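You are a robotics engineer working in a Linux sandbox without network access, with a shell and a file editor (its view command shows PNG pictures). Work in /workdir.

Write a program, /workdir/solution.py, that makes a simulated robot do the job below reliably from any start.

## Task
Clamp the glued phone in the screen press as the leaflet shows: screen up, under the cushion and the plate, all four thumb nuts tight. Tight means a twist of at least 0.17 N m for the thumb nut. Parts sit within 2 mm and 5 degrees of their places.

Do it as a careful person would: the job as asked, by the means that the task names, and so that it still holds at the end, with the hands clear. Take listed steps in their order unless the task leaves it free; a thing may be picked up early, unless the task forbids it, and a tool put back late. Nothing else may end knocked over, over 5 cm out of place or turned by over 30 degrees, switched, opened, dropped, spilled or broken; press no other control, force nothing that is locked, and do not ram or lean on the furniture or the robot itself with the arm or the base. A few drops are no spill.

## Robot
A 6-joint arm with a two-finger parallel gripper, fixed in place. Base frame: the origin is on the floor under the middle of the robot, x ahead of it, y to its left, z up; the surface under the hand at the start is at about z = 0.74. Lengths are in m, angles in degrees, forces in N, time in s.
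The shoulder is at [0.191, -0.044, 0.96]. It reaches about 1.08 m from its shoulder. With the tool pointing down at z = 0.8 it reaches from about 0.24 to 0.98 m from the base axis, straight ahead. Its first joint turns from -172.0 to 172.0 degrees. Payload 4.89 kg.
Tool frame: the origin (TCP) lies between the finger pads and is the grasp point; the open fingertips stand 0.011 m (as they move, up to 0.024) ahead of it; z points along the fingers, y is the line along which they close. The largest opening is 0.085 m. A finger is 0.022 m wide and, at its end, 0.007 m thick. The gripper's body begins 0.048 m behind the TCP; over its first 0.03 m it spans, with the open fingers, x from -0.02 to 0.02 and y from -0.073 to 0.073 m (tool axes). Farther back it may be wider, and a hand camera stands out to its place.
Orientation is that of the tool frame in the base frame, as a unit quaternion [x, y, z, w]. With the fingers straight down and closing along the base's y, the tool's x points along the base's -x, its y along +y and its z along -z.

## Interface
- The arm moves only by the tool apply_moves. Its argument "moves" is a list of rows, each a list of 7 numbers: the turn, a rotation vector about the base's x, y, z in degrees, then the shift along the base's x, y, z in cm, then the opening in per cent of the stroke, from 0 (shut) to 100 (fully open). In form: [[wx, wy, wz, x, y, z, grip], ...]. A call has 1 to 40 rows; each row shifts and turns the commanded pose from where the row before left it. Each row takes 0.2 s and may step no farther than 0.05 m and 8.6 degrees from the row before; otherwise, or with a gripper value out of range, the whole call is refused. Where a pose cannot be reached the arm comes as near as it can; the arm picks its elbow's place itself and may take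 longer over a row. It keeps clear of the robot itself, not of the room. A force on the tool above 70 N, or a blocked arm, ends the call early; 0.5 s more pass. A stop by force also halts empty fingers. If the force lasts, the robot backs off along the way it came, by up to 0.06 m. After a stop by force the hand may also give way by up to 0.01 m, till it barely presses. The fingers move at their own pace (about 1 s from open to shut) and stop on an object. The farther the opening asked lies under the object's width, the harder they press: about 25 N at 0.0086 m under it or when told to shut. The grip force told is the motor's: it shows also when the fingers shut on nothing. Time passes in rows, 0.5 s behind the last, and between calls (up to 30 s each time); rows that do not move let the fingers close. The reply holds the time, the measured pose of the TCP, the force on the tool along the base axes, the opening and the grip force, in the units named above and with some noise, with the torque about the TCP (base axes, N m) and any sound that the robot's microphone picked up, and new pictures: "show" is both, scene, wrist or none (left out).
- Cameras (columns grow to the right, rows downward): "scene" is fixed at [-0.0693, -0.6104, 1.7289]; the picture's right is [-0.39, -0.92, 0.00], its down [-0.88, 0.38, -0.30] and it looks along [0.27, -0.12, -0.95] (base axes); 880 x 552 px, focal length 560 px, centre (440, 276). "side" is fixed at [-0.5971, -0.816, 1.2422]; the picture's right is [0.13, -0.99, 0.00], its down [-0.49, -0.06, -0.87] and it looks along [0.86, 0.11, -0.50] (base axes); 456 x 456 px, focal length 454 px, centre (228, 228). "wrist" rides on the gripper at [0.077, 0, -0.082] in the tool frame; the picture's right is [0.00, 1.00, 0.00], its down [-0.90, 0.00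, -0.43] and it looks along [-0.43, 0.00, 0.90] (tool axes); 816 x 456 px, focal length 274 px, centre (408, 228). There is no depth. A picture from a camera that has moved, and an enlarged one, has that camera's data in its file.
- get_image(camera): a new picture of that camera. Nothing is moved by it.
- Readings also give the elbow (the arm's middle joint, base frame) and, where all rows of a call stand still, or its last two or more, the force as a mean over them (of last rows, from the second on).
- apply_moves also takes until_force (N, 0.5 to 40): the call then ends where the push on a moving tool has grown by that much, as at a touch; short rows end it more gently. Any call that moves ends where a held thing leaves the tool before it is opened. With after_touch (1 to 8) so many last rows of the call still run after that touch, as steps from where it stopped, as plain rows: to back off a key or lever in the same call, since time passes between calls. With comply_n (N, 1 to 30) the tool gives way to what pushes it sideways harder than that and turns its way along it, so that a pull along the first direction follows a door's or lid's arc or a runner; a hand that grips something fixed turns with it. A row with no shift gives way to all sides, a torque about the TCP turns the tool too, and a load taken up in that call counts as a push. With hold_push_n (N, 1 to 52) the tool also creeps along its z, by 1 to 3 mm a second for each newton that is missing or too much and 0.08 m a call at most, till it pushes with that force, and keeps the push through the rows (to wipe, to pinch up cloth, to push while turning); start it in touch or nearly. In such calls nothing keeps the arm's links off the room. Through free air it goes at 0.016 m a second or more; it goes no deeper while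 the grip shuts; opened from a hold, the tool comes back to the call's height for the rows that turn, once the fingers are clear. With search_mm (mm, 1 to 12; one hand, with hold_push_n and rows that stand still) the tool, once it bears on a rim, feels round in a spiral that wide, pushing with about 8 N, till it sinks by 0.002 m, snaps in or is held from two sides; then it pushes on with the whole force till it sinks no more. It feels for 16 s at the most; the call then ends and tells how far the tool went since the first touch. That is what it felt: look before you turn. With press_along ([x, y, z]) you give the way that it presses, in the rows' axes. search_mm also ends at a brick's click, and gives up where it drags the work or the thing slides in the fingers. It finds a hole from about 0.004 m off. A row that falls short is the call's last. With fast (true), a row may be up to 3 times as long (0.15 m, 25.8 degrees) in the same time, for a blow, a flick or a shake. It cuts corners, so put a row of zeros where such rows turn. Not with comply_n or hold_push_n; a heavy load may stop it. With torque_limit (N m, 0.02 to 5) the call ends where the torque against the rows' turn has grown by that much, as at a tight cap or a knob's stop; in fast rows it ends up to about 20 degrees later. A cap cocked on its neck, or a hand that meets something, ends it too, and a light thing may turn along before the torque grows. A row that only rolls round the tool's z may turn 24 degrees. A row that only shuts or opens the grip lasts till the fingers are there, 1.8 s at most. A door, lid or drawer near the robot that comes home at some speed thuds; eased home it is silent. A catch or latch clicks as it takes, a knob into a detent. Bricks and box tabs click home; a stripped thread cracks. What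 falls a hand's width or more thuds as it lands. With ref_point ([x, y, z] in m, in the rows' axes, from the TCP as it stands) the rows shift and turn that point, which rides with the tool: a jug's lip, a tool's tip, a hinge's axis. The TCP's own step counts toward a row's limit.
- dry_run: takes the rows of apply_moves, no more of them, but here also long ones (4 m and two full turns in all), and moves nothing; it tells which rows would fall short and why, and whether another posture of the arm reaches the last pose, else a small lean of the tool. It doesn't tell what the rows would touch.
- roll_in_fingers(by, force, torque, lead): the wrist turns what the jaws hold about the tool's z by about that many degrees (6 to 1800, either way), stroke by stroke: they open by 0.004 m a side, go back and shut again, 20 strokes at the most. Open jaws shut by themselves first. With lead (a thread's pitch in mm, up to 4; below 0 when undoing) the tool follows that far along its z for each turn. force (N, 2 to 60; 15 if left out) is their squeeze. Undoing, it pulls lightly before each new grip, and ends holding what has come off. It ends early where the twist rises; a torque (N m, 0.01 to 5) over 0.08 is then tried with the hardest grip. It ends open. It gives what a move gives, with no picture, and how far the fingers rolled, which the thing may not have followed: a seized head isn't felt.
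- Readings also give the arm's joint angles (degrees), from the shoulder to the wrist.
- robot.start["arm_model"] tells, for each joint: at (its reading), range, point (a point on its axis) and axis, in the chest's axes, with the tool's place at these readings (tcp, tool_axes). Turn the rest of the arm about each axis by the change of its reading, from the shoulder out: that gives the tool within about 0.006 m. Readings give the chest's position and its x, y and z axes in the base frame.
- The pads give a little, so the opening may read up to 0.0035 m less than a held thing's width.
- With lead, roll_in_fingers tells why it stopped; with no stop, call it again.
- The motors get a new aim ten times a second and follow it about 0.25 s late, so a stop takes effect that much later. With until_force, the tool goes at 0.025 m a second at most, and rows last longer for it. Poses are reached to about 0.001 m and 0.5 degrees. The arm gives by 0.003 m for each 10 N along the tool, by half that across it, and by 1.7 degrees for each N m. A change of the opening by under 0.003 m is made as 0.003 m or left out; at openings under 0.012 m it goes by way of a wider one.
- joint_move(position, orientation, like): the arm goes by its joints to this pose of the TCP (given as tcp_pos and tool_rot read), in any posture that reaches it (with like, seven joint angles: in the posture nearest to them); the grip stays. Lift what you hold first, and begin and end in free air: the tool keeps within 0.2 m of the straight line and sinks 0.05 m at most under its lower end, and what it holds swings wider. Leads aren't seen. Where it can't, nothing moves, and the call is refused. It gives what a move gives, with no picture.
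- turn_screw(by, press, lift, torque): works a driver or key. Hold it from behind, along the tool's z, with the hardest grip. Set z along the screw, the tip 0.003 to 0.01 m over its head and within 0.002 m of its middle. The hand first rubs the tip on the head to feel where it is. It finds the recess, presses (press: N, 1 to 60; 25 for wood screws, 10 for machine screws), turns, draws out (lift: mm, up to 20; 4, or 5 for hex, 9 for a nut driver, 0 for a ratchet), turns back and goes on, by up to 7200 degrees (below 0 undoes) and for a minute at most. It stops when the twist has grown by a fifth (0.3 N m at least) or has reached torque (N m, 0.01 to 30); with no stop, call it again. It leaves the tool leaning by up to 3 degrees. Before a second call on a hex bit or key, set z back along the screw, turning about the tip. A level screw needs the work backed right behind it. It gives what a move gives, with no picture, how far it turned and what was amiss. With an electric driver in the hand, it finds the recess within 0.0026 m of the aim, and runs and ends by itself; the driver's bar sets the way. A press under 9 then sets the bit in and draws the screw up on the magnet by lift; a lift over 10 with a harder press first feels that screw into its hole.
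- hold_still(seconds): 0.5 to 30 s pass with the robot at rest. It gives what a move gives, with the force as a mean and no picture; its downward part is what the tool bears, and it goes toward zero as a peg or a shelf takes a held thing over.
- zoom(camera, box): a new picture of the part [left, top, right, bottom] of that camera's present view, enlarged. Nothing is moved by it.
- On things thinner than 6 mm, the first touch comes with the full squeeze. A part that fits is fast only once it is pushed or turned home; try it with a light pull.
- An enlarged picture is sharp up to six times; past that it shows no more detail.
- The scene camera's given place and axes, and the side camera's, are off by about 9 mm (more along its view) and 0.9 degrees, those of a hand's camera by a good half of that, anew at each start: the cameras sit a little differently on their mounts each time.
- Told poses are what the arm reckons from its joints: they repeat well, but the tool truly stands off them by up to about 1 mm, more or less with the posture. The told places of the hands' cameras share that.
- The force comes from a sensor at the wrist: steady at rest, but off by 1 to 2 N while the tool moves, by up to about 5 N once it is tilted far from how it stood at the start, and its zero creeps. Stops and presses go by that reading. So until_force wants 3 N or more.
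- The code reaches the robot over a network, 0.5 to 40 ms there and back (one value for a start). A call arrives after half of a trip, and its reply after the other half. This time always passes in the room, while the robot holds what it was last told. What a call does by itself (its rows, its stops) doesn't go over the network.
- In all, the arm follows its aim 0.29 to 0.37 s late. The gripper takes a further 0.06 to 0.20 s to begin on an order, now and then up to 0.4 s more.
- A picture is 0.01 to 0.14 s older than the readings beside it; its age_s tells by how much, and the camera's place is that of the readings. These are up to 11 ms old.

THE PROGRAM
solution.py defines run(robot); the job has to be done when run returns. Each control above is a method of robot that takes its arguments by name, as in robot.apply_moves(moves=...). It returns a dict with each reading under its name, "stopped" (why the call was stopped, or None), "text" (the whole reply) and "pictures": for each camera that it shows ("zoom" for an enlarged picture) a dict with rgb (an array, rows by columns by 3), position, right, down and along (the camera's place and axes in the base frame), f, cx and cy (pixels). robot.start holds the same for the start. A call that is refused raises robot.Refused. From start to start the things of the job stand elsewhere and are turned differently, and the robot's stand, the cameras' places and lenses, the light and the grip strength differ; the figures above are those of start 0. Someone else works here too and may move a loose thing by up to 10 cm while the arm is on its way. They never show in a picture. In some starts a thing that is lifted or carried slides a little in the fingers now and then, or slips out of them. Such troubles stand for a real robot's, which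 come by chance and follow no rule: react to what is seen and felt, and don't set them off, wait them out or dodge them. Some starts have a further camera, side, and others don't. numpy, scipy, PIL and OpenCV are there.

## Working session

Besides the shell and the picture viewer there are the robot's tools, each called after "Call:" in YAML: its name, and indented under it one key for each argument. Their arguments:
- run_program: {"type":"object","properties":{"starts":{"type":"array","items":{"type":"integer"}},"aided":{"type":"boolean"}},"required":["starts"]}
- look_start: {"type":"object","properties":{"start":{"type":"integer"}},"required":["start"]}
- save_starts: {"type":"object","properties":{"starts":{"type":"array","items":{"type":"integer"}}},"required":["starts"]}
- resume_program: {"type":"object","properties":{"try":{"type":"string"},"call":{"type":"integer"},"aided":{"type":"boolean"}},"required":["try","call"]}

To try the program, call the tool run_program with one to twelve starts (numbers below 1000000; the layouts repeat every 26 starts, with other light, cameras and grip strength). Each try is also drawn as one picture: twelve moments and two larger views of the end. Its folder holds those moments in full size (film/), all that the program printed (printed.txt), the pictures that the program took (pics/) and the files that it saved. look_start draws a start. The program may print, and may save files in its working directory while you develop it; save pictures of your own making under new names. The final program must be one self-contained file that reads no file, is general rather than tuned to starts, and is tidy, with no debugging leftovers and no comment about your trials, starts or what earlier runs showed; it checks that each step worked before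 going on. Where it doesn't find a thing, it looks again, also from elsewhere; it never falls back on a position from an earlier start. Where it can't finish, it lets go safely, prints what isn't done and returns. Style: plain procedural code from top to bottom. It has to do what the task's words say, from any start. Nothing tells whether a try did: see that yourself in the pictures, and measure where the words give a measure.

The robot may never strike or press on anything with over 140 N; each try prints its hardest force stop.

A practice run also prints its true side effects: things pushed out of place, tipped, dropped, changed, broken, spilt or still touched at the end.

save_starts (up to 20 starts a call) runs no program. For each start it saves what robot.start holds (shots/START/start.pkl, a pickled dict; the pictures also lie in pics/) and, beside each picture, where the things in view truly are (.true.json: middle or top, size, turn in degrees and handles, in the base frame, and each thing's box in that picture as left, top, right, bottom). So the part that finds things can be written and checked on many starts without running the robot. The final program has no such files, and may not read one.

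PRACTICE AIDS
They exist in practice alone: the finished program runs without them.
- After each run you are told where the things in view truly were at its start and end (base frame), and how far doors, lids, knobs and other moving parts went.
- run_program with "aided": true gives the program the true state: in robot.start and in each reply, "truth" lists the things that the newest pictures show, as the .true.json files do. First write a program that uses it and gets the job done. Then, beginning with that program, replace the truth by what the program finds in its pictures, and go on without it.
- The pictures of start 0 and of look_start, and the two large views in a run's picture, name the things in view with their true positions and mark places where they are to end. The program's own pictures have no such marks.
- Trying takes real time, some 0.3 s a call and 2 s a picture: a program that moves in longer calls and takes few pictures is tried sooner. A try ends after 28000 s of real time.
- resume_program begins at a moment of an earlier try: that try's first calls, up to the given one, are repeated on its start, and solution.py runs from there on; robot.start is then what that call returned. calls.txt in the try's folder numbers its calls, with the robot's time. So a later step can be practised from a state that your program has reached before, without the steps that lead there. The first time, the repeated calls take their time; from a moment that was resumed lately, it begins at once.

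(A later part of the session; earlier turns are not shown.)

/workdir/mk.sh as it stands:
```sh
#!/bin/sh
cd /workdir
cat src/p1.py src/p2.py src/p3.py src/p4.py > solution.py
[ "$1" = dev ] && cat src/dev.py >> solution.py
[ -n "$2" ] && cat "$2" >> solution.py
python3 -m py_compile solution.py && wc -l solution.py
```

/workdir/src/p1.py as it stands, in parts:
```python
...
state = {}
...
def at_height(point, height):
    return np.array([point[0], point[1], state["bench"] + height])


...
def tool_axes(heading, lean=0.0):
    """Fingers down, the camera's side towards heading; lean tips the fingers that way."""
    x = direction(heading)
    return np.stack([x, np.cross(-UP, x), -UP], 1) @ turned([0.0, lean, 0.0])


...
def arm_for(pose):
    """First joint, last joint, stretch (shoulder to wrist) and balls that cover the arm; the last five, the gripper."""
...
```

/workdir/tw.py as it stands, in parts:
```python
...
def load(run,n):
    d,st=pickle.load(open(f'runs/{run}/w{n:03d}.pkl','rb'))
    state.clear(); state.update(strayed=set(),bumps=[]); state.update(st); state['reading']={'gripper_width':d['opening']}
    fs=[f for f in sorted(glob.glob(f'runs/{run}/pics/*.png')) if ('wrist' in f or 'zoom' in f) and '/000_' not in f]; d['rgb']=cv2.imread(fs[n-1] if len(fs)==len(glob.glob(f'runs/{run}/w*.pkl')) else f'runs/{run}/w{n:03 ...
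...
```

```bash
cd /workdir && cat src/p2.py
```

```text
# ------------------------------------------------------------------- pictures

def picture_from(data):
    axes = np.stack([data["right"], data["down"], data["along"]], 1).astype(float)
    return {"rgb": data["rgb"].astype(np.float32), "size": np.array(data["rgb"].shape[1::-1]),
            "f": data["f"], "centre": np.array([data["cx"], data["cy"]]),
            "pose": (np.array(data["position"], float), Rotation.from_matrix(axes).as_matrix())}


def scene_picture():
    picture = picture_from(state["robot"].get_image(camera="scene")["pictures"]["scene"])
    picture["pose"] = shifted(picture["pose"], state["scene_error"])
    picture["arm"] = arm_for(tool_pose())[3]
    return picture


def camera_at(tool):
    """The hand camera as it truly stands with the tool at this pose."""
    return dict(state["lens"], tool=tool, opening=state["reading"]["gripper_width"],
                pose=nudged(compose(tool, state["mount"]), state["mount_error"]))


def wrist_picture(points=None):
    """A picture from the hand, enlarged so that it just holds the points if any are given."""
    if points is None:
        data = state["robot"].get_image(camera="wrist")["pictures"]["wrist"]
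    else:
        size = state["lens"]["size"]
        pixels = np.clip(project(camera_at(tool_pose()), np.array(points))[0], 0, size)
        half = size * np.clip(np.max((np.ptp(pixels, axis=0) + 30) / size), 1 / 5, 1) / 2
        middle = np.clip((pixels.min(0) + pixels.max(0)) / 2, half, size - half)
        box = [int(round(value)) for value in (*(middle - half), *(middle + half))]
        data = state["robot"].zoom(camera="wrist", box=box)["pictures"]["zoom"]
    picture = picture_from(data)
    camera = camera_at(compose(picture["pose"], invert(state["mount"])))
    return dict(picture, tool=camera["tool"], opening=camera["opening"], pose=camera["pose"])


def project(picture, points):
    """Pixel places and depths of points."""
    local = (points - picture["pose"][0]) @ picture["pose"][1]
    depth = np.maximum(local[..., 2], 1e-3)
    return picture["centre"] + picture["f"] * local[..., :2] / depth[..., None], depth


def in_view(picture, points):
    """Which points lie in the picture and are not hidden by the robot or by what it holds."""
    pixels, _ = project(picture, points)
    seen = np.all((pixels > 3) & (pixels < picture["size"] - 3), -1)
    eye = picture["pose"][0]
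    rays = points - eye
    for centre, radius in picture.get("arm", []):
        seen &= np.linalg.norm(np.cross(rays, centre - eye), axis=-1) > \
            (radius + 0.025) * np.linalg.norm(rays, axis=-1)
    if "tool" in picture:
        position, axes = picture["tool"]
        start, way = (eye - position) @ axes, rays @ axes
        gap, tip = picture["opening"] / 2, finger_length(picture["opening"])
        for x in (0.011, 0.0, -0.011):
            share = (x - start[0]) / np.minimum(way[..., 0], -1e-6)
            y, z = np.abs(start[1] + share * way[..., 1]), start[2] + share * way[..., 2]
            outer = gap + np.interp(z, [-0.04, -0.015, 0.008, tip], [0.075, 0.035, 0.016, 0.010])
            finger = (z < tip + 0.002) & (y > gap - 0.0005) & (y < outer)
            seen &= (share > 1) | ~(finger | (z < -0.036))
    if "held" in picture:
        kind, (position, axes) = picture["held"]
        start, way = (eye - position) @ axes, rays @ axes
        for z in (0.0, 0.01):
            spot = start[:2] + way[..., :2] * ((z - start[2]) / way[..., 2:])
            seen &= np.any(np.abs(spot) > np.array(SIZE[kind][:2]) + 0.002, -1)
    return seen


# ----------------------------------------------------- finding parts by colour

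def ramp(value, zero, one):
    return np.clip((value - zero) / (one - zero), 0, 1).astype(np.float32)


def colour_layers(picture):
    """How well each pixel fits each material. Colours are taken relative to the green bench."""
    if "layers" not in picture:
        level = np.log(cv2.GaussianBlur(picture["rgb"], (0, 0), 1.0) + 12)
        red, blue, light = level[..., 0] - level[..., 1], level[..., 2] - level[..., 1], level[..., 1]
        bench = (red + blue < -0.2) & (red < -0.05) & (blue < -0.06) & (blue > -0.4) & (light > np.log(50))
        if not bench.any():
            bench[:] = True
        red, blue, light = (part - np.median(part[bench]) for part in (red, blue, light))

        def near(r, b, full, none):
            return ramp(np.hypot(red - r, blue - b), none, full)

        grey = ramp(red + blue, 0.14, 0.22) * near(0.17, 0.21, 0.25, 0.35)
        white = near(0.2, 0.16, 0.09, 0.13) * ramp(light, -0.25, -0.1)
        glare = near(0.22, -0.2, 0.32, 0.45) * ramp(red, 0.08, 0.14) * ramp(light, 0.15, 0.3) * (1 - 0.25 * white)
        picture["layers"] = {
            "bench": near(0.0, -0.005, 0.06, 0.10) * ramp(light, -1.3, -1.0),
            "glass": np.maximum(near(0.03, 0.125, 0.06, 0.10) * ramp(light, -0.7, -0.5), 0.8 * white),
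            "white": white,
            "dark": grey * ramp(light, -0.15, -0.35),
            "blue": near(-0.54, 0.52, 0.3, 0.45),
            "orange": near(0.68, -0.72, 0.22, 0.32),
            "brass": np.maximum(near(0.37, -0.62, 0.22, 0.32), glare),
            "yellow": ramp(red - blue, 0.35, 0.7),
            "tinted": ramp(red - blue, 0.04, 0.10) * ramp(red, 0.12, 0.2)}
    return picture["layers"]


def top_view(picture, middle, half, cell, height):
    """Grid points on a level plane, which of them are seen, and a function that maps a layer on them."""
    steps = np.arange(-half, half + cell / 2, cell)
    x, y = np.meshgrid(middle[0] + steps, middle[1] + steps)
    points = np.stack([x, y, np.full_like(x, state["bench"] + height)], -1)
    pixels = np.clip(project(picture, points)[0] - 0.5, -9, 9999).astype(np.float32)
    eye = picture["pose"][0]
    seen = in_view(picture, points) & (np.hypot(x - eye[0], y - eye[1]) < 1.5 * (eye[2] - points[..., 2]))
    return points, seen, lambda layer: cv2.remap(layer, pixels, None, cv2.INTER_LINEAR) * seen


def pattern_for(kind, layers):
    """A part's look from above: the height to view it at, and bands (layer, inner, outer half size)."""
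    def around(own):
        return np.maximum(layers["bench"], 0.62 * (1 - np.maximum(own, layers["white"])))

    if kind == "nut":
        return 0.011, [(layers["brass"], (0.003, 0.003), (0.0115, 0.0115)),
                       (around(np.maximum(layers["brass"], layers["orange"])), (0.017, 0.017), (0.026, 0.026))]
    if kind == "plate":
        return 0.02, [(layers["dark"], (0, 0), (0.028, 0.009)),
                      (np.maximum(layers["glass"], 0.6 * (1 - layers["dark"])), (0.033, 0.014), (0.07, 0.042))]
    if kind == "base":
        core = layers[("blue", "dark", "orange", "tinted")[min(len(state["done"]), 3)]]
        return 0.02, [(np.minimum(1.2 * core, 1), (0, 0), (0.066, 0.028)),
                      (1 - layers["bench"], (0.074, 0.036), (0.088, 0.054)),
                      (around(layers["dark"]), (0.096, 0.062), (0.11, 0.076))]
    own = layers["dark" if kind == "phone" else "orange"]
    return 0.007, [(own, (0, 0), (0.067, 0.0285)), (around(own), (0.071, 0.033), (0.082, 0.044))]


def sightings(picture, kind, middle, half, lift=0.0):
    """Places near middle where the picture shows such a part so far over the bench, as (score, pose)."""
    cell = 0.002 if half < 0.3 else 0.003
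    height, bands = pattern_for(kind, colour_layers(picture))
    points, seen, mapped = top_view(picture, middle, half + SIZE[kind][0], cell, height + lift)
    views = [mapped(layer) for layer, _, _ in bands]
    reach = int(np.hypot(*bands[-1][2]) / cell) + 1
    x, y = np.meshgrid(*[np.arange(-reach, reach + 1) * cell] * 2)
    best, best_yaw = np.zeros(seen.shape, np.float32), np.zeros(seen.shape)
    for yaw in [0] if kind == "nut" else range(0, 180, 5):
        c, s, _ = direction(yaw)
        u, v = (np.hypot(x, y),) * 2 if kind == "nut" else (np.abs(c * x + s * y), np.abs(c * y - s * x))
        score = 1.0
        for view, (_, inner, outer) in zip(views, bands):
            band = (u < outer[0]) & (v < outer[1]) & ((u >= inner[0]) | (v >= inner[1]))
            kernel = (band / band.sum()).astype(np.float32)
            mean, share = (cv2.filter2D(image, -1, kernel, borderType=cv2.BORDER_CONSTANT)
                           for image in (view, seen.astype(np.float32)))
            score = score * mean / np.maximum(share, 0.75)
        best_yaw[score > best] = yaw
        best = np.maximum(best, score)
    found = []
    while best.max() > 0.42 and len(found) < 12:
        peak = np.unravel_index(best.argmax(), best.shape)
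        if on_open_bench(points[peak]):
            found.append((best[peak], lying(points[peak], best_yaw[peak], lift)))
        best[apart(points.transpose(2, 0, 1), points[peak]) < 1.5 * SIZE[kind][0]] = 0
    return found


def match_on_rim(picture, guess):
    """The pose of a nut that stands on its rim near the guess, and how well its outline agrees, from 0 to 1."""
    cell, eye, middle = 0.0004, picture["pose"][0], guess[0] + RIM * guess[1][:, 2]
    points, _, mapped = top_view(picture, middle, 0.03, cell, middle[2] - state["bench"])
    yellow, results = mapped(colour_layers(picture)["yellow"]), []
    for heading in range(0, 360, 4):
        pose, drawn = tipped(lying(middle, heading, lift_of("nut", guess)), 90), np.zeros_like(yellow)
        for radius, ends in ((0.0123, (0.0053, 0.0147)), (0.0075, (0.0, 0.005))):
            ring = np.array([radius * direction(angle) + z * UP for angle in range(0, 360, 15) for z in ends])
            rays = pose[0] + ring @ pose[1].T - eye
            cells = (eye + rays * (middle[2] - eye[2]) / rays[:, 2:] - points[0, 0])[:, :2] / cell
            cv2.fillConvexPoly(drawn, cv2.convexHull(np.round(cells).astype(np.int32)), 1.0)
        errors = cv2.matchTemplate(yellow, drawn[25:-25, 25:-25], cv2.TM_SQDIFF) / drawn.sum()
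        row, column = np.unravel_index(errors.argmin(), errors.shape)
        results.append((shifted(pose, cell * np.array([column - 25, row - 25, 0])), 1 - 3 * errors.min()))
    return max(results, key=lambda result: result[1])


def has_own_colour(picture, kind, pose):
    """Whether the picture shows a part's top at this pose: a plain orange cushion, a blank screen or a dark handle."""
    halves = np.abs(HANDLE[:, :2]).max(0) if kind == "plate" else SIZE[kind][:2]
    x, y = np.meshgrid(*[np.linspace(-0.85, 0.85, 20) * half for half in halves])
    points = pose[0] + np.stack([x, y, np.full_like(x, SIZE[kind][2])], -1) @ pose[1].T
    columns, rows = project(picture, points[in_view(picture, points)])[0].astype(int).T
    blue, bench, yellow = (colour_layers(picture)[name][rows, columns].sum() for name in ("blue", "bench", "yellow"))
    return yellow > 0.8 * len(rows) if kind == "cushion" else blue + bench + yellow < 0.08 * len(rows)


def on_open_bench(point):
    """Within the bench's outline and not where a leaflet's drawings appear."""
    for foot, along, length, facing in state["boards"]:
        behind, offset = (foot - point) @ facing, (point - foot) @ along
        if behind > 0.005 and -0.3 * behind < offset < length + 0.3 * behind:
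            return False
    return cv2.pointPolygonTest(state["outline"], (float(point[0]), float(point[1])), False) > 0


def scene_middle(picture):
    eye, axes = picture["pose"]
    return eye + axes[:, 2] * (state["bench"] - eye[2]) / axes[2, 2]


def longest_run(points, cell):
    """The longest unbroken straight run among the points: their indices in order, and its direction."""
    run, way = [], None
    for angle in range(180):
        along, across = points @ direction(angle), points @ direction(angle + 90)
        counts, levels = np.histogram(across, np.arange(across.min(), across.max() + 3 * cell, cell))
        line = np.flatnonzero(np.abs(across - levels[np.argmax(counts[1:] + counts[:-1]) + 1]) < 1.3 * cell)
        line = line[np.argsort(along[line])]
        piece = max(np.split(line, np.flatnonzero(np.diff(along[line]) > 0.06) + 1), key=len)
        if len(piece) > len(run):
            run, way = piece, direction(angle)
    return run, way


def survey_bench(picture):
    """Notes the bench's outline and the foot lines of the leaflet boards that face the work."""
    cell, middle, layers = 0.004, scene_middle(picture), colour_layers(picture)
    points, seen, mapped = top_view(picture, middle, 0.8, cell, 0.0)
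    bench = cv2.morphologyEx((mapped(layers["bench"]) > 0.5).astype(np.uint8), cv2.MORPH_OPEN, np.ones((5, 5)))
    _, labels, stats, _ = cv2.connectedComponentsWithStats(bench)
    bench = (stats[labels, cv2.CC_STAT_AREA] * cell ** 2 > 0.02) & (bench > 0)
    if not bench.any():
        raise Mishap("the scene camera doesn't show the bench")
    state["outline"] = cv2.convexHull(points[bench][:, :2].astype(np.float32))
    white = cv2.morphologyEx((mapped(layers["white"]) > 0.5).astype(np.uint8), cv2.MORPH_CLOSE, np.ones((5, 5)))
    border = (white > cv2.erode(white, np.ones((3, 3)))) & (cv2.dilate(bench.astype(np.uint8), np.ones((9, 9))) > 0)
    left, boards = points[border], []
    while len(left) > 25:
        run, along = longest_run(left, cell)
        if len(run) < 22:
            break
        foot, facing = left[run[0]], np.cross(UP, along)
        length = (left[run[-1]] - foot) @ along
        foot = foot + facing * np.mean((left[run] - foot) @ facing)
        u, v = np.meshgrid(np.linspace(0.1, 0.9, 20) * length, np.linspace(0.01, 0.16, 16))

        def behind(image, way):
            cells = (foot + u[..., None] * along - v[..., None] * way - points[0, 0]) / cell
            return map_coordinates(image.astype(float), [cells[..., 1], cells[..., 0]], order=0).sum()

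        if behind(bench, facing) > behind(bench, -facing):
            facing = -facing
        in_line = not boards or (facing @ boards[0][3] > 0.85 and (foot - boards[0][0]) @ boards[0][3] < 0.17)
        if in_line and behind(white, facing) > 0.3 * behind(seen, facing):
            boards.append((foot - 0.01 * along, along, length + 0.02, facing))
        left = np.delete(left, run, 0)
    state["boards"] = boards


def note_clutter(picture):
    """Updates the map of what covers the bench."""
    _, seen, mapped = top_view(picture, state["middle"], 0.7, 0.005, 0.0)
    state["clutter"][seen] = mapped(1 - colour_layers(picture)["bench"])[seen]


def clutter_at(points):
    cells = (np.asarray(points)[..., :2] - state["middle"][:2] + 0.7) / 0.005
    return ramp(map_coordinates(state["clutter"], [cells[..., 1], cells[..., 0]], order=1, cval=1.0), 0.4, 0.8)


# ------------------------------------------------------ fitting parts by edges

# Weights on red, green and blue, and on their logarithms, whose differences shadows don't change.
DARK, GREY, BLACK = (0, -1, 0, 0, 0, 0), (0, 0, 0, 1, -2, 1), (0, -0.3, 0, 0.5, -1.2, 0.5)
BLUE, NOT_BLUE = (-0.7, 0, 0.7, 0, 0, 0), (0.3, -0.3, -0.7, 0, 0, 0)
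BRASS, NOT_BRASS = (0.88, 0, -0.45, 0, 0, 0), (-0.88, 0, 0.45, 0, 0, 0)
YELLOW = (0.3, 0, -0.15, 0.35, 0.35, -0.7)
ORANGE, GLASS, STEEL = (0.7, -0.35, -0.35, 0, 0, 0), (0, -0.5, 1.3, 0, 0, 0), (1, 0, -0.3, 0, 0, 0)


def rim(half_x, half_y, radius, low, top, colour, keep=None, gap=0.003):
    """Samples round a rounded block, one a row: x, y, outward normal, low and top height, and
    the colour weights that fall on leaving the block. A low of nan leaves out the near side."""
    rows = []
    for quarter in range(4):
        out, along = direction(90 * quarter)[:2], direction(90 * quarter + 90)[:2]
        depth, length = (half_x, half_y) if quarter % 2 == 0 else (half_y, half_x)
        for offset in np.arange(-(length - radius) + gap / 2, length - radius, gap):
            rows.append([*(depth * out + offset * along), *out])
        count = int(np.pi / 2 * radius / gap)
        for angle in (np.arange(count) + 0.5) * 90 / max(count, 1):
            normal = direction(90 * quarter + angle)[:2]
            rows.append([*((depth - radius) * out + (length - radius) * along + radius * normal), *normal])
    return np.array([[*row, low, top, *colour] for row in rows if keep is None or keep(*row[:2])])


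SLAB = rim(0.0897, 0.0557, 0.006, 0.0113, 0.0131, GREY)
HANDLE = rim(0.0279, 0.0089, 0.004, 0.008, 0.0313, DARK, gap=0.002)
BORE = rim(0.00315, 0.00315, 0.00315, 0.015, 0.015, NOT_BRASS, gap=0.0008)
EDGES = {
    "base": np.vstack([SLAB, rim(0.0741, 0.0351, 0.002, 0.016, 0.017, BLUE,
                                 keep=lambda x, y: abs(x) < 0.04 or abs(y) < 0.007)]),
    "phone": rim(0.0677, 0.029, 0.006, 0.001, 0.0095, BLACK),
    "cushion": rim(0.0678, 0.0293, 0.006, 0.0005, 0.0088, ORANGE),
    "plate": np.vstack([HANDLE, rim(0.0859, 0.0557, 0.001, np.nan, 0.008, GLASS, gap=0.004)]),
    "nut": np.vstack([BORE, rim(0.01175, 0.01175, 0.01175, np.nan, 0.0147, BRASS, gap=0.0015)])}
# The outline of a loose nut that stands upright, and of one that lies on its top.
LOOSE_NUT = [np.vstack([BORE, rim(0.0122, 0.0122, 0.0122, low, low + 0.009, YELLOW, gap=0.0015)])
             for low in (0.0055, 0.0005)]
STUD = rim(0.003, 0.003, 0.003, STUD_TOP - 0.002, STUD_TOP - 0.002, STEEL, gap=0.0008)
# The parts as they show in the press, and the press as it shows with 0 to 3 parts in it.
SEATED = dict(EDGES, phone=rim(0.0677, 0.029, 0.006, 0.001, 0.0095, NOT_BLUE))
PRESS = [EDGES["base"], SLAB, SLAB, EDGES["plate"] + SEAT["plate"] * np.isin(range(12), (4, 5))]

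# How far a fit may stray along and about the part's axes (metres and radians).
ON_BENCH = np.array([0.02, 0.02, 1e-5, 1e-5, 1e-5, 0.2])
LEVEL = np.array([0.02, 0.02, 0.02, 1e-5, 1e-5, 0.2])
ANYWHERE = np.array([0.02, 0.02, 0.02, 0.15, 0.15, 0.2])
IN_HAND = np.array([0.006, 0.001, 0.002, 0.01, 0.1, 0.02])
NUT_IN_HAND = np.array([0.006, 0.001, 0.002, 0.003, 0.006, 1e-5])
NEAR_SEAT = np.array([0.005, 0.005, 0.003, 0.02, 0.02, 0.1])
ON_STUD = np.array([0.01, 0.01, 0.0003, 1e-5, 1e-5, 1e-5])


def mark_edges(picture, edges, pose, reach):
    """Looks across each visible edge sample, up to reach, for the step in colour.
    Gives the samples (part's axes), the pixels found, the way across, which were found
    and which lie on the part's ends."""
    eye = compose(invert(pose), picture["pose"])[0]
    near_side = np.sum((eye[:2] - edges[:, :2]) * edges[:, 2:4], 1) > 0
    samples = np.column_stack([edges[:, :2], np.where(near_side, edges[:, 4], edges[:, 5])])
    use = np.isfinite(samples[:, 2])
    use[use] = in_view(picture, pose[0] + samples[use] @ pose[1].T)
    edges, samples = edges[use], samples[use]
    ends = np.abs(edges[:, 2]) > np.abs(edges[:, 3])
    if len(samples) < 6:
        return samples, samples[:, :2], samples[:, :2], np.zeros_like(ends), ends
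    points = pose[0] + samples @ pose[1].T
    pixels, depth = project(picture, points)
    along = project(picture, points + 1e-4 * (edges[:, [3, 2]] * [-1, 1]) @ pose[1][:, :2].T)[0] - pixels
    along /= np.linalg.norm(along, axis=1, keepdims=True)
    across = along[:, ::-1] * [-1, 1]
    span = np.clip(reach * picture["f"] / depth, 1.5, 80)
    steps = np.arange(-np.ceil(span.max()) - 4, np.ceil(span.max()) + 4.1, 0.5)
    grid = pixels[:, None, None] + steps[None, :, None, None] * across[:, None, None] + \
        np.arange(-3, 4)[None, None, :, None] * along[:, None, None]
    colours = cv2.remap(picture["rgb"], (grid.reshape(len(grid), -1, 2) - 0.5).astype(np.float32), None,
                        cv2.INTER_LINEAR, borderMode=cv2.BORDER_REPLICATE)
    colours = colours.reshape(*grid.shape[:3], 3).mean(2)
    profile = np.einsum("nsc,nc->ns", np.dstack([colours, 100 * np.log(colours + 12)]), edges[:, 6:])
    fall = -2 * gaussian_filter1d(profile, 2.0, axis=1, order=1)
    peaks = (fall >= np.roll(fall, 1, 1)) & (fall > np.roll(fall, -1, 1)) & (np.abs(steps) <= span[:, None])
    rating = np.where(peaks & (fall > 1.8), np.sqrt(np.abs(fall)) * (1 - 0.5 * (steps / span[:, None]) ** 2), 0)
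    rows, best = np.arange(len(rating)), np.clip(rating.argmax(1), 1, len(steps) - 2)
    before, top, after = (fall[rows, best + k] for k in (-1, 0, 1))
    offset = steps[best] + 0.25 * np.clip((after - before) / np.maximum(2 * top - before - after, 1e-6), -1, 1)
    return samples, pixels + offset[:, None] * across, across, rating.max(1) > 0, ends


def edge_misfit(picture, pose, marks):
    """How far, in metres, each edge that was found lies from where the pose puts it."""
    samples, pixels, across, found, _ = marks
    expected, depth = project(picture, pose[0] + samples[found] @ pose[1].T)
    return np.sum((expected - pixels[found]) * across[found], 1) * depth / picture["f"]


def solve(misfit, values, slack, scale, trust=30):
    """Robust least squares. The values keep near zero within slack; the misfits count as trust readings."""
    for _ in range(5):
        errors = misfit(values)
        slopes = np.stack([(misfit(values + 1e-6 * unit) - errors) / 1e-6 for unit in np.eye(len(values))], 1)
        weights = trust / max(len(errors), 1) / 0.0003 ** 2 / (1 + (errors / scale) ** 2) ** 2
        values = values - np.linalg.solve(slopes.T * weights @ slopes + np.diag(slack ** -2),
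                                          slopes.T * weights @ errors + values / slack ** 2)
    return values


def fit(picture, edges, guess, slack, reach):
    """Fits the edges to the picture from a guess that is right to within reach.
    Gives the pose and the share of the visible edges that agree with it; ends count as much as sides."""
    change = np.zeros(6)
    while True:
        marks = mark_edges(picture, edges, nudged(guess, change), reach)
        if marks[3].sum() < 6:
            return guess, 0.0
        change = solve(lambda values: edge_misfit(picture, nudged(guess, values), marks), change, slack, reach / 2)
        if reach < 0.001:
            break
        reach *= 0.6
    pose = nudged(guess, change)
    grain = np.linalg.norm(pose[0] - picture["pose"][0]) / picture["f"]
    agree, ends = marks[3].copy(), marks[4]
    agree[marks[3]] = np.abs(edge_misfit(picture, pose, marks)) < 0.0003 + 0.4 * grain
    return pose, np.sqrt(np.prod([agree[group].sum() / max(group.sum(), 6) for group in (ends, ~ends)]))


def fit_around(picture, edges, guess, slack, reach):
    """Like fit, but as long as little agrees it also starts from places round the guess."""
    best = fit(picture, edges, guess, slack, reach)
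    for angle in (0, 180, 90, 270, 45, 225, 135, 315):
        if best[1] < 0.75:
            other = fit(picture, edges, shifted(guess, 1.5 * reach * direction(yaw_of(guess) + angle)), slack, reach)
            best = other if other[1] > best[1] + 0.05 else best
    return best
```

```bash
cd /workdir && cat src/dev.py; echo ------; cat stress.py; echo ------; cat stress2.py; echo -----; cat tl.sh; echo ----; cat ed.py
```

```text
# ---- dev instrumentation
import functools, pickle, time as _time
_log = open('log.txt', 'w'); _depth = [0]; _n = [0]
def log(*a): print(f"{state.get('reading', {}).get('time_s', 0):7.1f}", '  ' * _depth[0], *a, file=_log, flush=True)
def _f(x):
    if isinstance(x, tuple) and len(x) == 2 and isinstance(x[1], np.ndarray) and x[1].shape == (3, 3):
        t = min(tilt_of(x), 180 - tilt_of(x))
        return f"({x[0][0]:.4f},{x[0][1]:.4f},{x[0][2]:.4f} y{yaw_of(x):.1f} t{t:.1f})"
    if isinstance(x, (tuple, list)): return '[' + ' '.join(map(_f, x[:6])) + ']'
    if isinstance(x, dict): return 'pic' + str(x.get('n', ''))
    if isinstance(x, np.ndarray): return str(np.round(x, 4).tolist()) if x.size < 10 else f'<{len(x)}>'
    if isinstance(x, (float, np.floating)): return f'{x:.4g}'
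    return getattr(x, '__name__', str(x))
def _trace(name, enter=True):
    fn = globals()[name]
    @functools.wraps(fn)
    def w(*a, **k):
        if enter: log(name, *map(_f, a))
        _depth[0] += 1
        try: r = fn(*a, **k)
        except Exception as e:
            log('!!', name, repr(e)[:200]); raise
        finally: _depth[0] -= 1
        if not enter: log(name, *map(_f, a), '->', _f(r))
        elif r is not None: log('<-', _f(r))
        return r
    globals()[name] = w
_fit, _send, _go, _wp, _sm, _ch = fit, send, go, wrist_picture, solve_mount, check_held
def wrist_picture(points=None):
    p = _wp(points); _n[0] += 1; p['n'] = _n[0]
    cv2.imwrite(f'w{_n[0]:03d}.jpg', p['rgb'][..., ::-1].astype(np.uint8), [cv2.IMWRITE_JPEG_QUALITY, 97])
    pickle.dump(({k: v for k, v in p.items() if k != 'rgb'}, {k: v for k, v in state.items() if k not in ('robot', 'reading', 'clutter')}), open(f'w{_n[0]:03d}.pkl', 'wb'))
    return p
def fit(picture, edges, guess, slack, reach):
    pose, share = _fit(picture, edges, guess, slack, reach)
    d = compose(invert(guess), pose)
    log(f"fit w{picture.get('n')} e{len(edges)} s{slack[2]:g} share {share:.2f} d", np.round(d[0] * 1e3, 1), np.round(Rotation.from_matrix(d[1]).as_rotvec(degrees=True), 1), _f(pose))
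    return pose, share
def send(rows, **o):
    r = _send(rows, **o); q = state['reading']
    if o or r: log('send', len(rows), o, _f(tool_pose()), 'F', q['contact_force'], 'w', q['gripper_width'], (r or '')[:70])
    return r
def go(end):
    t = state['reading']['time_s']; c = state.get('calls', 0); _go(end); h = tool_pose()
    log('go', _f(end), 'miss', np.round((h[0] - end[0]) * 1e3, 1), round(float(np.linalg.norm(rotation_between(h[1], end[1]))), 2), f"{state['reading']['time_s'] - t:.1f}s j7 {joints()[6]:.0f} cl {clearance(end):.3f}")
def solve_mount(v):
    _sm(v); log('mount', np.round(state['mount_error'] * 1e3, 2), 'bench', round(state['bench'], 5), _f(state['base']))
def check_held(p):
    _ch(p); log('held', _f(state['held'][1]), 'w', state['reading']['gripper_width'])
for _name in 'survey calibrate swing_to find pick put_down drag_nearer ready_press place is_seated put_in start_nut run_down reach_nut put_nut_on twist snug turn_further make_safe look_at_press lower_onto thread_takes'.split(): _trace(_name)
for _name in 'sightings best_slide spot measure_nut'.split(): _trace(_name, False)
_run = run
def run(robot):
    t = _time.time(); _run(robot); print(f"sim {state['reading']['time_s']:.0f}s real {_time.time() - t:.0f}s pics {_n[0]}")
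------

# ---- forced drops
_lo = lower_onto; _drops = {}
def lower_onto(seat, entry):
    kind = state["held"][0]; _drops[kind] = _drops.get(kind, 0) + 1
    if _drops[kind] <= (3 if kind == "nut" else 1):
        rng = np.random.default_rng(int(abs(state["base"][0][0]) * 1e5) + _drops[kind] + len(kind))
        tool = above(carrying(seat))
        for _ in range(50):
            off = state["base"][1] @ (rng.uniform(-1, 1, 3) * ([0.11, 0.08, 0] if kind == "nut" else [0.02, 0.12, 0]))
            t = (at_height(state["base"][0] + off, TRAVEL), turned(UP * rng.uniform(-15, 15)) @ tool[1])
            if workable(t): break
        go(t); log('DROP', kind, np.round(off @ state["base"][1], 3))
        state["held"] = None; set_opening(GRIP_WIDTH[kind] + 0.012); send(STILL * 2)
        note_stray(kind, lying(tool_pose()[0], yaw_of(tool_pose())))
        raise Mishap(f"forced drop of the {kind}")
    return _lo(seat, entry)
class Done(BaseException): pass
def run_down(index): raise Done
_run2 = run
def run(robot):
    try: _run2(robot)
    except Done: print("nut started", state['reading']['time_s'])
------

# ---- forced drops at the press's edge
_lo = lower_onto; _drops = {}
def lower_onto(seat, entry):
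    kind = state["held"][0]; _drops[kind] = _drops.get(kind, 0) + 1
    if _drops[kind] <= (1 if kind == "phone" else 2):
        rng = np.random.default_rng(int(abs(state["base"][0][0]) * 1e5) + _drops[kind] + len(kind))
        tool = above(carrying(seat))
        for _ in range(50):
            across = rng.choice([-1, 1]) * (rng.uniform(0.06, 0.09) if kind == "phone" else rng.uniform(0.025, 0.11 if kind == "plate" else 0.09))
            off = state["base"][1] @ [rng.uniform(-0.02, 0.02), across, 0]
            t = (at_height(state["base"][0] + off, TRAVEL), turned(UP * rng.uniform(-10, 10)) @ tool[1])
            if workable(t): break
        go(t); log('DROP', kind, np.round(off @ state["base"][1], 3))
        state["held"] = None; set_opening(GRIP_WIDTH[kind] + 0.012); send(STILL * 2)
        note_stray(kind, lying(tool_pose()[0], yaw_of(tool_pose())))
        raise Mishap(f"forced drop of the {kind}")
    return _lo(seat, entry)
class Done(BaseException): pass
def put_nut_on(index): raise Done
_run2 = run
def run(robot):
    try: _run2(robot)
    except Done: print("plate in", state['reading']['time_s'])
-----
#!/bin/bash
# tightening summary of run folders
for d in "$@"; do echo "== $d"; python3 - "$d" <<'P'
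import re,sys
out=[];cur=None
for l in open(sys.argv[1]+'/log.txt'):
    m=re.match(r'\s*[\d.]+ ( *)(twist|turn_further|snug) (\d)(?: ([\d.]+) ([\d.]+))?',l)
    if m:
        if m[2]=='twist': cur=len(m[1]); out.append(('s' if float(m[4])<.1 else 'T' if float(m[5])>80 else 'V')+m[3]+':')
        elif m[2]=='turn_further': out.append('F'+m[3])
        continue
    m=re.match(r'\s*[\d.]+ ( *)<- ([\d.inf-]+)$',l)
    if m and cur is not None and len(m[1])==cur: out[-1]+='%.0f'%float(m[2]); cur=None
print(' '.join(out))
P
done
----
def sub(f,a,b,n=1):
    s=open(f).read(); assert s.count(a)>=1,(f,a)
    if n==1: assert s.count(a)==1,(f,a,s.count(a))
    open(f,'w').write(s.replace(a,b))
def swap(f,name,new):
    import re
    s=open(f).read(); m=re.search(r'^def '+name+r'\(.*?(?=^\S|\Z)',s,re.S|re.M) if False else None
    i=s.index('def '+name+'('); assert i==0 or s[i-1]=='\n'
    j=s.find('\n\n\n',i); j=len(s.rstrip('\n')) if j<0 else j
    open(f,'w').write(s[:i]+new.strip('\n')+s[j:])
P1,P2,P3,P4=[f'src/p{i}.py' for i in (1,2,3,4)]
```

```bash
cd /workdir && cat > t31.py <<'E'
import json,glob,pickle,numpy as np
exec(open('src/p1.py').read())
for s in range(26):
    st=pickle.load(open(f'shots/{s}/start.pkl','rb'))
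    chest = np.array(st["chest position"]), Rotation.from_matrix(np.array(st["chest axes"]).T).as_matrix()
    state.update(hub=chest[0] + chest[1] @ st["arm_model"]["point"][0],bench=0.74)
    f=glob.glob(f'shots/{s}/**/*scene*.true.json',recursive=True)[0]
    t=json.load(open(f))
    if s==0: print(str(t)[:800])
    things=t if isinstance(t,list) else t.get('things')
    out=[]
    for th in things:
        p=th.get('middle') or th.get('top')
        sw,roll,stretch,_=arm_for((at_height(p,0.03),tool_axes(0)))
        out.append((round(sw),th['name'][:8]))
    print(s,np.round(state['hub'],3),sorted(out)[:3],sorted(out)[-1:])
E
python3 t31.py
```

```text
{'time_s': 0.0, 'things': [{'name': 'press base', 'centre': [0.237, -0.769, 0.767], 'size': [0.18, 0.112, 0.053], 'yaw': 128.0, 'tilt': 0, 'foot_top_z': [0.74, 0.793], 'box': [398, 197, 497, 306]}, {'name': 'glued phone', 'centre': [-0.11, -0.728, 0.745], 'size': [0.136, 0.059, 0.01], 'yaw': -29.0, 'tilt': 0, 'foot_top_z': [0.74, 0.75], 'box': [488, 398, 528, 485]}, {'name': 'press cushion', 'centre': [0.06, -0.854, 0.744], 'size': [0.136, 0.059, 0.009], 'yaw': 14.0, 'tilt': 0, 'foot_top_z': [0.74, 0.749], 'box': [496, 282, 568, 359]}, {'name': 'press plate', 'centre': [0.345, -0.649, 0.756], 'size': [0.172, 0.112, 0.032], 'yaw': 150.0, 'tilt': 0, 'foot_top_z': [0.74, 0.772], 'box': [328, 180, 402, 273]}, {'name': 'thumb nut', 'centre': [0.514, -0.644, 0.747], 'size': [0.025, 0.025, 0.015]Traceback (most recent call last):
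  File "/workdir/t31.py", line 14, in <module>
    sw,roll,stretch,_=arm_for((at_height(p,0.03),tool_axes(0)))
                               ~~~~~~~~~^^^^^^^^
  File "<string>", line 110, in at_height
TypeError: 'NoneType' object is not subscriptable
```

```bash
cd /workdir && sed -i "s/p=th.get('middle') or th.get('top')/p=th.get('centre') or th.get('top')/" t31.py && python3 t31.py | tail -26
```

```text
0 [ 0.06 -0.    0.96] [(-113, 'glued ph'), (-101, 'thumb nu'), (-99, 'press cu')] [(-65, 'thumb nu')]
1 [0.06 0.   0.96] [(-107, 'glued ph'), (-97, 'press ba'), (-96, 'press cu')] [(-79, 'thumb nu')]
2 [ 0.06 -0.    0.96] [(-66, 'glued ph'), (-61, 'thumb nu'), (-54, 'press cu')] [(-17, 'new scre')]
3 [ 0.06 -0.    0.96] [(-70, 'glued ph'), (-64, 'press ba'), (-52, 'press cu')] [(-30, 'thumb nu')]
4 [ 0.06 -0.    0.96] [(-11, 'press cu'), (-7, 'press ba'), (-7, 'thumb nu')] [(32, 'thumb nu')]
5 [0.06 0.   0.96] [(-64, 'glued ph'), (-64, 'thumb nu'), (-54, 'press cu')] [(-26, 'thumb nu')]
6 [0.06 0.   0.96] [(-70, 'glued ph'), (-65, 'press ba'), (-55, 'thumb nu')] [(-34, 'thumb nu')]
7 [ 0.06 -0.    0.96] [(-71, 'glued ph'), (-63, 'thumb nu'), (-55, 'press cu')] [(18, 'scrap tr')]
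8 [0.06 0.   0.96] [(-109, 'glued ph'), (-97, 'press pl'), (-96, 'press cu')] [(-68, 'thumb nu')]
9 [ 0.06 -0.    0.96] [(-23, 'glued ph'), (-18, 'thumb nu'), (-16, 'thumb nu')] [(26, 'thumb nu')]
10 [ 0.06 -0.    0.96] [(-69, 'frame gl'), (-25, 'press cu'), (-23, 'glued ph')] [(-9, 'press pl')]
11 [0.06 0.   0.96] [(-16, 'thumb nu'), (-16, 'thumb nu'), (-11, 'thumb nu')] [(13, 'glued ph')]
12 [0.06 0.   0.96] [(-45, 'press cu'), (-42, 'press ba'), (-34, 'thumb nu')] [(-8, 'thumb nu')]
13 [0.06 0.   0.96] [(-60, 'press cu'), (-53, 'press ba'), (-42, 'glued ph')] [(-27, 'thumb nu')]
14 [0.06 0.   0.96] [(6, 'glued ph'), (8, 'press cu'), (15, 'thumb nu')] [(50, 'press pl')]
15 [0.06 0.   0.96] [(9, 'glued ph'), (10, 'press cu'), (24, 'thumb nu')] [(35, 'press pl')]
16 [ 0.06 -0.    0.96] [(-70, 'press ba'), (-64, 'press cu'), (-60, 'thumb nu')] [(-1, 'worn key')]
17 [0.06 0.   0.96] [(-67, 'glued ph'), (-55, 'thumb nu'), (-52, 'press cu')] [(-32, 'press pl')]
18 [0.06 0.   0.96] [(36, 'press cu'), (37, 'press ba'), (39, 'thumb nu')] [(94, 'worn key')]
19 [0.06 0.   0.96] [(10, 'press cu'), (19, 'glued ph'), (20, 'thumb nu')] [(53, 'press pl')]
20 [0.06 0.   0.96] [(-66, 'glued ph'), (-58, 'thumb nu'), (-55, 'press ba')] [(-26, 'thumb nu')]
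21 [ 0.06 -0.    0.96] [(-64, 'press ba'), (-58, 'press cu'), (-47, 'glued ph')] [(-1, 'worn key')]
22 [0.06 0.   0.96] [(-56, 'glued ph'), (-56, 'press cu'), (-53, 'thumb nu')] [(-22, 'thumb nu')]
23 [0.06 0.   0.96] [(-65, 'glued ph'), (-54, 'press cu'), (-53, 'thumb nu')] [(-21, 'thumb nu')]
24 [ 0.06 -0.    0.96] [(-108, 'glued ph'), (-101, 'press cu'), (-100, 'thumb nu')] [(-46, 'worn key')]
25 [0.06 0.   0.96] [(7, 'press cu'), (8, 'glued ph'), (17, 'thumb nu')] [(45, 'press pl')]
```

```bash
cd /workdir && cat b31.py mkres.py; ls runs | tail -15; grep -v -E "^ *[0-9.]* *(fit|sightings)" runs/023_start1/log.txt | tail -60 | cut -c1-200
```

```text
def body(robot):
    print(_f(tool_pose()), joints())
    end = drawn_in(at_height(tool_pose()[0], 0.2), np.clip(joints()[6], -ROLL_LIMIT, ROLL_LIMIT))
    print(_f(end), arm_for(end)[:3], clearance(end))
    rows = rows_through(route(end, 0.045))
    print(robot.dry_run(moves=[[*map(float, r[:3]), *map(float, 100*r[3:]), 100] for r in rows])["text"][:900])
    send(rows + STILL); print(_f(tool_pose()), joints(), state["reading"]["text"][:500], state["reading"]["elbow"], arm_for(tool_pose())[3][3])
# usage: mkres.py RUN WN body.py  -> builds solution.py that restores the state of picture WN and runs body(robot)
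import sys,pickle,base64,subprocess
run,n,body=sys.argv[1],int(sys.argv[2]),sys.argv[3]
d,st=pickle.load(open(f'runs/{run}/w{n:03d}.pkl','rb'))
b=base64.b64encode(pickle.dumps(st)).decode()
open('ov.py','w').write(f'''
import base64
def restore(robot):
    state.clear(); state.update(pickle.loads(base64.b64decode("{b}")))
    state.setdefault("strayed", set()); state.setdefault("bumps", []); state.update(robot=robot, reading=robot.start, clutter=np.zeros((281, 281), np.float32))
    state["opening"] = robot.start["gripper_width"]
'''+open(body).read()+'''
def run(robot):
    restore(robot); body(robot)
''')
subprocess.run(['./mk.sh','dev','ov.py'])
022_start7
022_start9
023_start1
023_start12
023_start15
023_start17
023_start18
023_start19
023_start21
023_start23
023_start24
023_start3
023_start4
023_start8
024_start1
  484.0      go (0.1099,-0.6901,0.8477 y64.8 t0.0) miss [-0.2  0.1 -0.3] 0.3 1.8s j7 18 cl 0.043
  490.2      go (0.1099,-0.6901,0.8477 y-115.2 t0.0) miss [-0.4 -0.1  0.1] 0.16 6.2s j7 -162 cl 0.043
  490.2    <- False
  490.2    ready_press
  490.2    find phone
  494.9      go (0.5576,-0.3676,0.8477 y130.0 t0.0) miss [ 0.7  0.2 -0.2] 0.33 4.7s j7 1 cl 0.145
  494.9      spot pic45 phone (0.5576,-0.3676,0.7427 y130.0 t0.0) -> (0.5627,-0.3595,0.7684 y134.9 t74.3)
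  494.9    <- (0.5627,-0.3595,0.7684 y134.9 t74.3)
  494.9    drag_nearer phone (0.5627,-0.3595,0.7684 y134.9 t74.3)
  494.9      best_slide phone (0.5627,-0.3595,0.7684 y134.9 t74.3) <lambda> -> [-0.0338, 0.009, 0.0]
  512.6      go (0.5584,-0.3672,0.8477 y-20.0 t10.0) miss [-0.5 -1.1  0.4] 0.15 17.7s j7 150 cl 0.157
  512.6      !! drag_nearer Mishap('the phone is no longer where it was seen')
  512.6    !! put_in Mishap('the phone is no longer where it was seen')
  512.6  make_safe
  514.3  put_in phone
  514.3    is_seated phone
  518.0      go (0.1096,-0.6906,0.8477 y64.8 t0.0) miss [0.1 0.4 0.2] 0.29 3.7s j7 18 cl 0.043
  524.2      go (0.1096,-0.6906,0.8477 y-115.2 t0.0) miss [0.5 0.5 0.2] 0.28 6.2s j7 -162 cl 0.043
  524.2    <- False
  524.2    ready_press
  524.2    find phone
  532.9      go (0.0266,-0.7006,0.8477 y95.0 t0.0) miss [-0.8 -1.   0.2] 0.13 8.7s j7 -19 cl 0.021
  532.9      spot pic49 phone (0.0266,-0.7006,0.7427 y95.0 t0.0) -> (0.0337,-0.6514,0.7518 y82.5 t10.4)
  532.9    <- (0.0337,-0.6514,0.7518 y82.5 t10.4)
  532.9    drag_nearer phone (0.0337,-0.6514,0.7518 y82.5 t10.4)
  532.9      best_slide phone (0.0337,-0.6514,0.7518 y82.5 t10.4) <lambda> -> [-0.2577, -0.096, 0.0]
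  539.8      go (0.0297,-0.6521,0.8477 y-150.0 t10.0) miss [-1.1  0.3  0.5] 0.3 6.9s j7 -132 cl 0.014
  543.9      go (0.0294,-0.6534,0.7986 y-150.0 t10.0) miss [ 0.6 -0.1 -0.4] 0.23 1.5s j7 -132 cl 0.023
  547.3      send 24 {'until_force': 4.0} (0.0297,-0.6538,0.7870 y-149.8 t9.9) F [-0.9, -0.4, 2.0] w 0.0 stopped in row 15: the force on the tool changed by as much as was ask
  562.9      send 71 {'hold_push_n': 6, 'press_along': [0, 0, -1]} (-0.2247,-0.7501,0.7680 y-150.3 t10.0) F [1.1, 0.2, 3.7] w 0.0 
  564.2    find phone
  568.9      go (-0.2240,-0.7473,0.8477 y82.5 t0.0) miss [ 0.7 -1.2  0.8] 0.25 4.7s j7 -23 cl 0.024
  568.9      spot pic51 phone (-0.2240,-0.7473,0.7518 y82.5 t10.4) -> None
  581.0      !! find Mishap("the arm doesn't reach a pose")
  581.0    !! put_in Mishap("the arm doesn't reach a pose")
  581.0  make_safe
  581.9  look_at_press
  584.4    go (0.1097,-0.6904,0.8477 y65.0 t0.0) miss [-0.5  0.6 -0.1] 0.23 2.5s j7 18 cl 0.043
  584.4  put_in phone
  584.4    is_seated phone
  586.4      go (0.1099,-0.6899,0.8477 y64.8 t0.0) miss [ 0.4 -0.4 -0.1] 0.38 2.0s j7 18 cl 0.043
  592.6      go (0.1099,-0.6899,0.8477 y-115.2 t0.0) miss [ 0.6 -0.4 -0.1] 0.32 6.2s j7 -162 cl 0.043
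  592.6    <- False
  592.6    ready_press
  592.6    find phone
  600.6      go (0.0296,-0.7006,0.8477 y95.0 t0.0) miss [-1.   0.7 -0.2] 0.19 8.0s j7 -19 cl 0.022
  600.6      spot pic55 phone (0.0296,-0.7006,0.7427 y95.0 t0.0) -> (0.0335,-0.6515,0.7518 y82.7 t9.6)
  600.6    <- (0.0335,-0.6515,0.7518 y82.7 t9.6)
  600.6    drag_nearer phone (0.0335,-0.6515,0.7518 y82.7 t9.6)
  600.6      best_slide phone (0.0335,-0.6515,0.7518 y82.7 t9.6) <lambda> -> [-0.2578, -0.0959, 0.0]
  607.0      go (0.0296,-0.6522,0.8477 y-150.0 t10.0) miss [ 0.1  0.5 -0.1] 0.21 6.4s j7 -132 cl 0.014
  611.3      go (0.0292,-0.6532,0.7986 y-150.0 t10.0) miss [0.2 0.2 0.6] 0.29 1.5s j7 -132 cl 0.023
  614.9      send 25 {'until_force': 4.0} (0.0293,-0.6531,0.7867 y-149.6 t9.7) F [-1.4, -0.2, 1.9] w 0.0 stopped in row 16: the force on the tool changed by as much as was ask
  630.5      send 71 {'hold_push_n': 6, 'press_along': [0, 0, -1]} (-0.2254,-0.7497,0.7681 y-149.6 t9.6) F [1.2, 1.6, 3.6] w 0.0 
  631.8    find phone
  636.5      go (-0.2243,-0.7474,0.8477 y82.7 t0.0) miss [-0.1 -0.8  0.6] 0.46 4.7s j7 -23 cl 0.024
  636.5      spot pic57 phone (-0.2243,-0.7474,0.7518 y82.7 t9.6) -> None
  648.5      !! find Mishap("the arm doesn't reach a pose")
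  648.5    !! put_in Mishap("the arm doesn't reach a pose")
  648.5  make_safe
```

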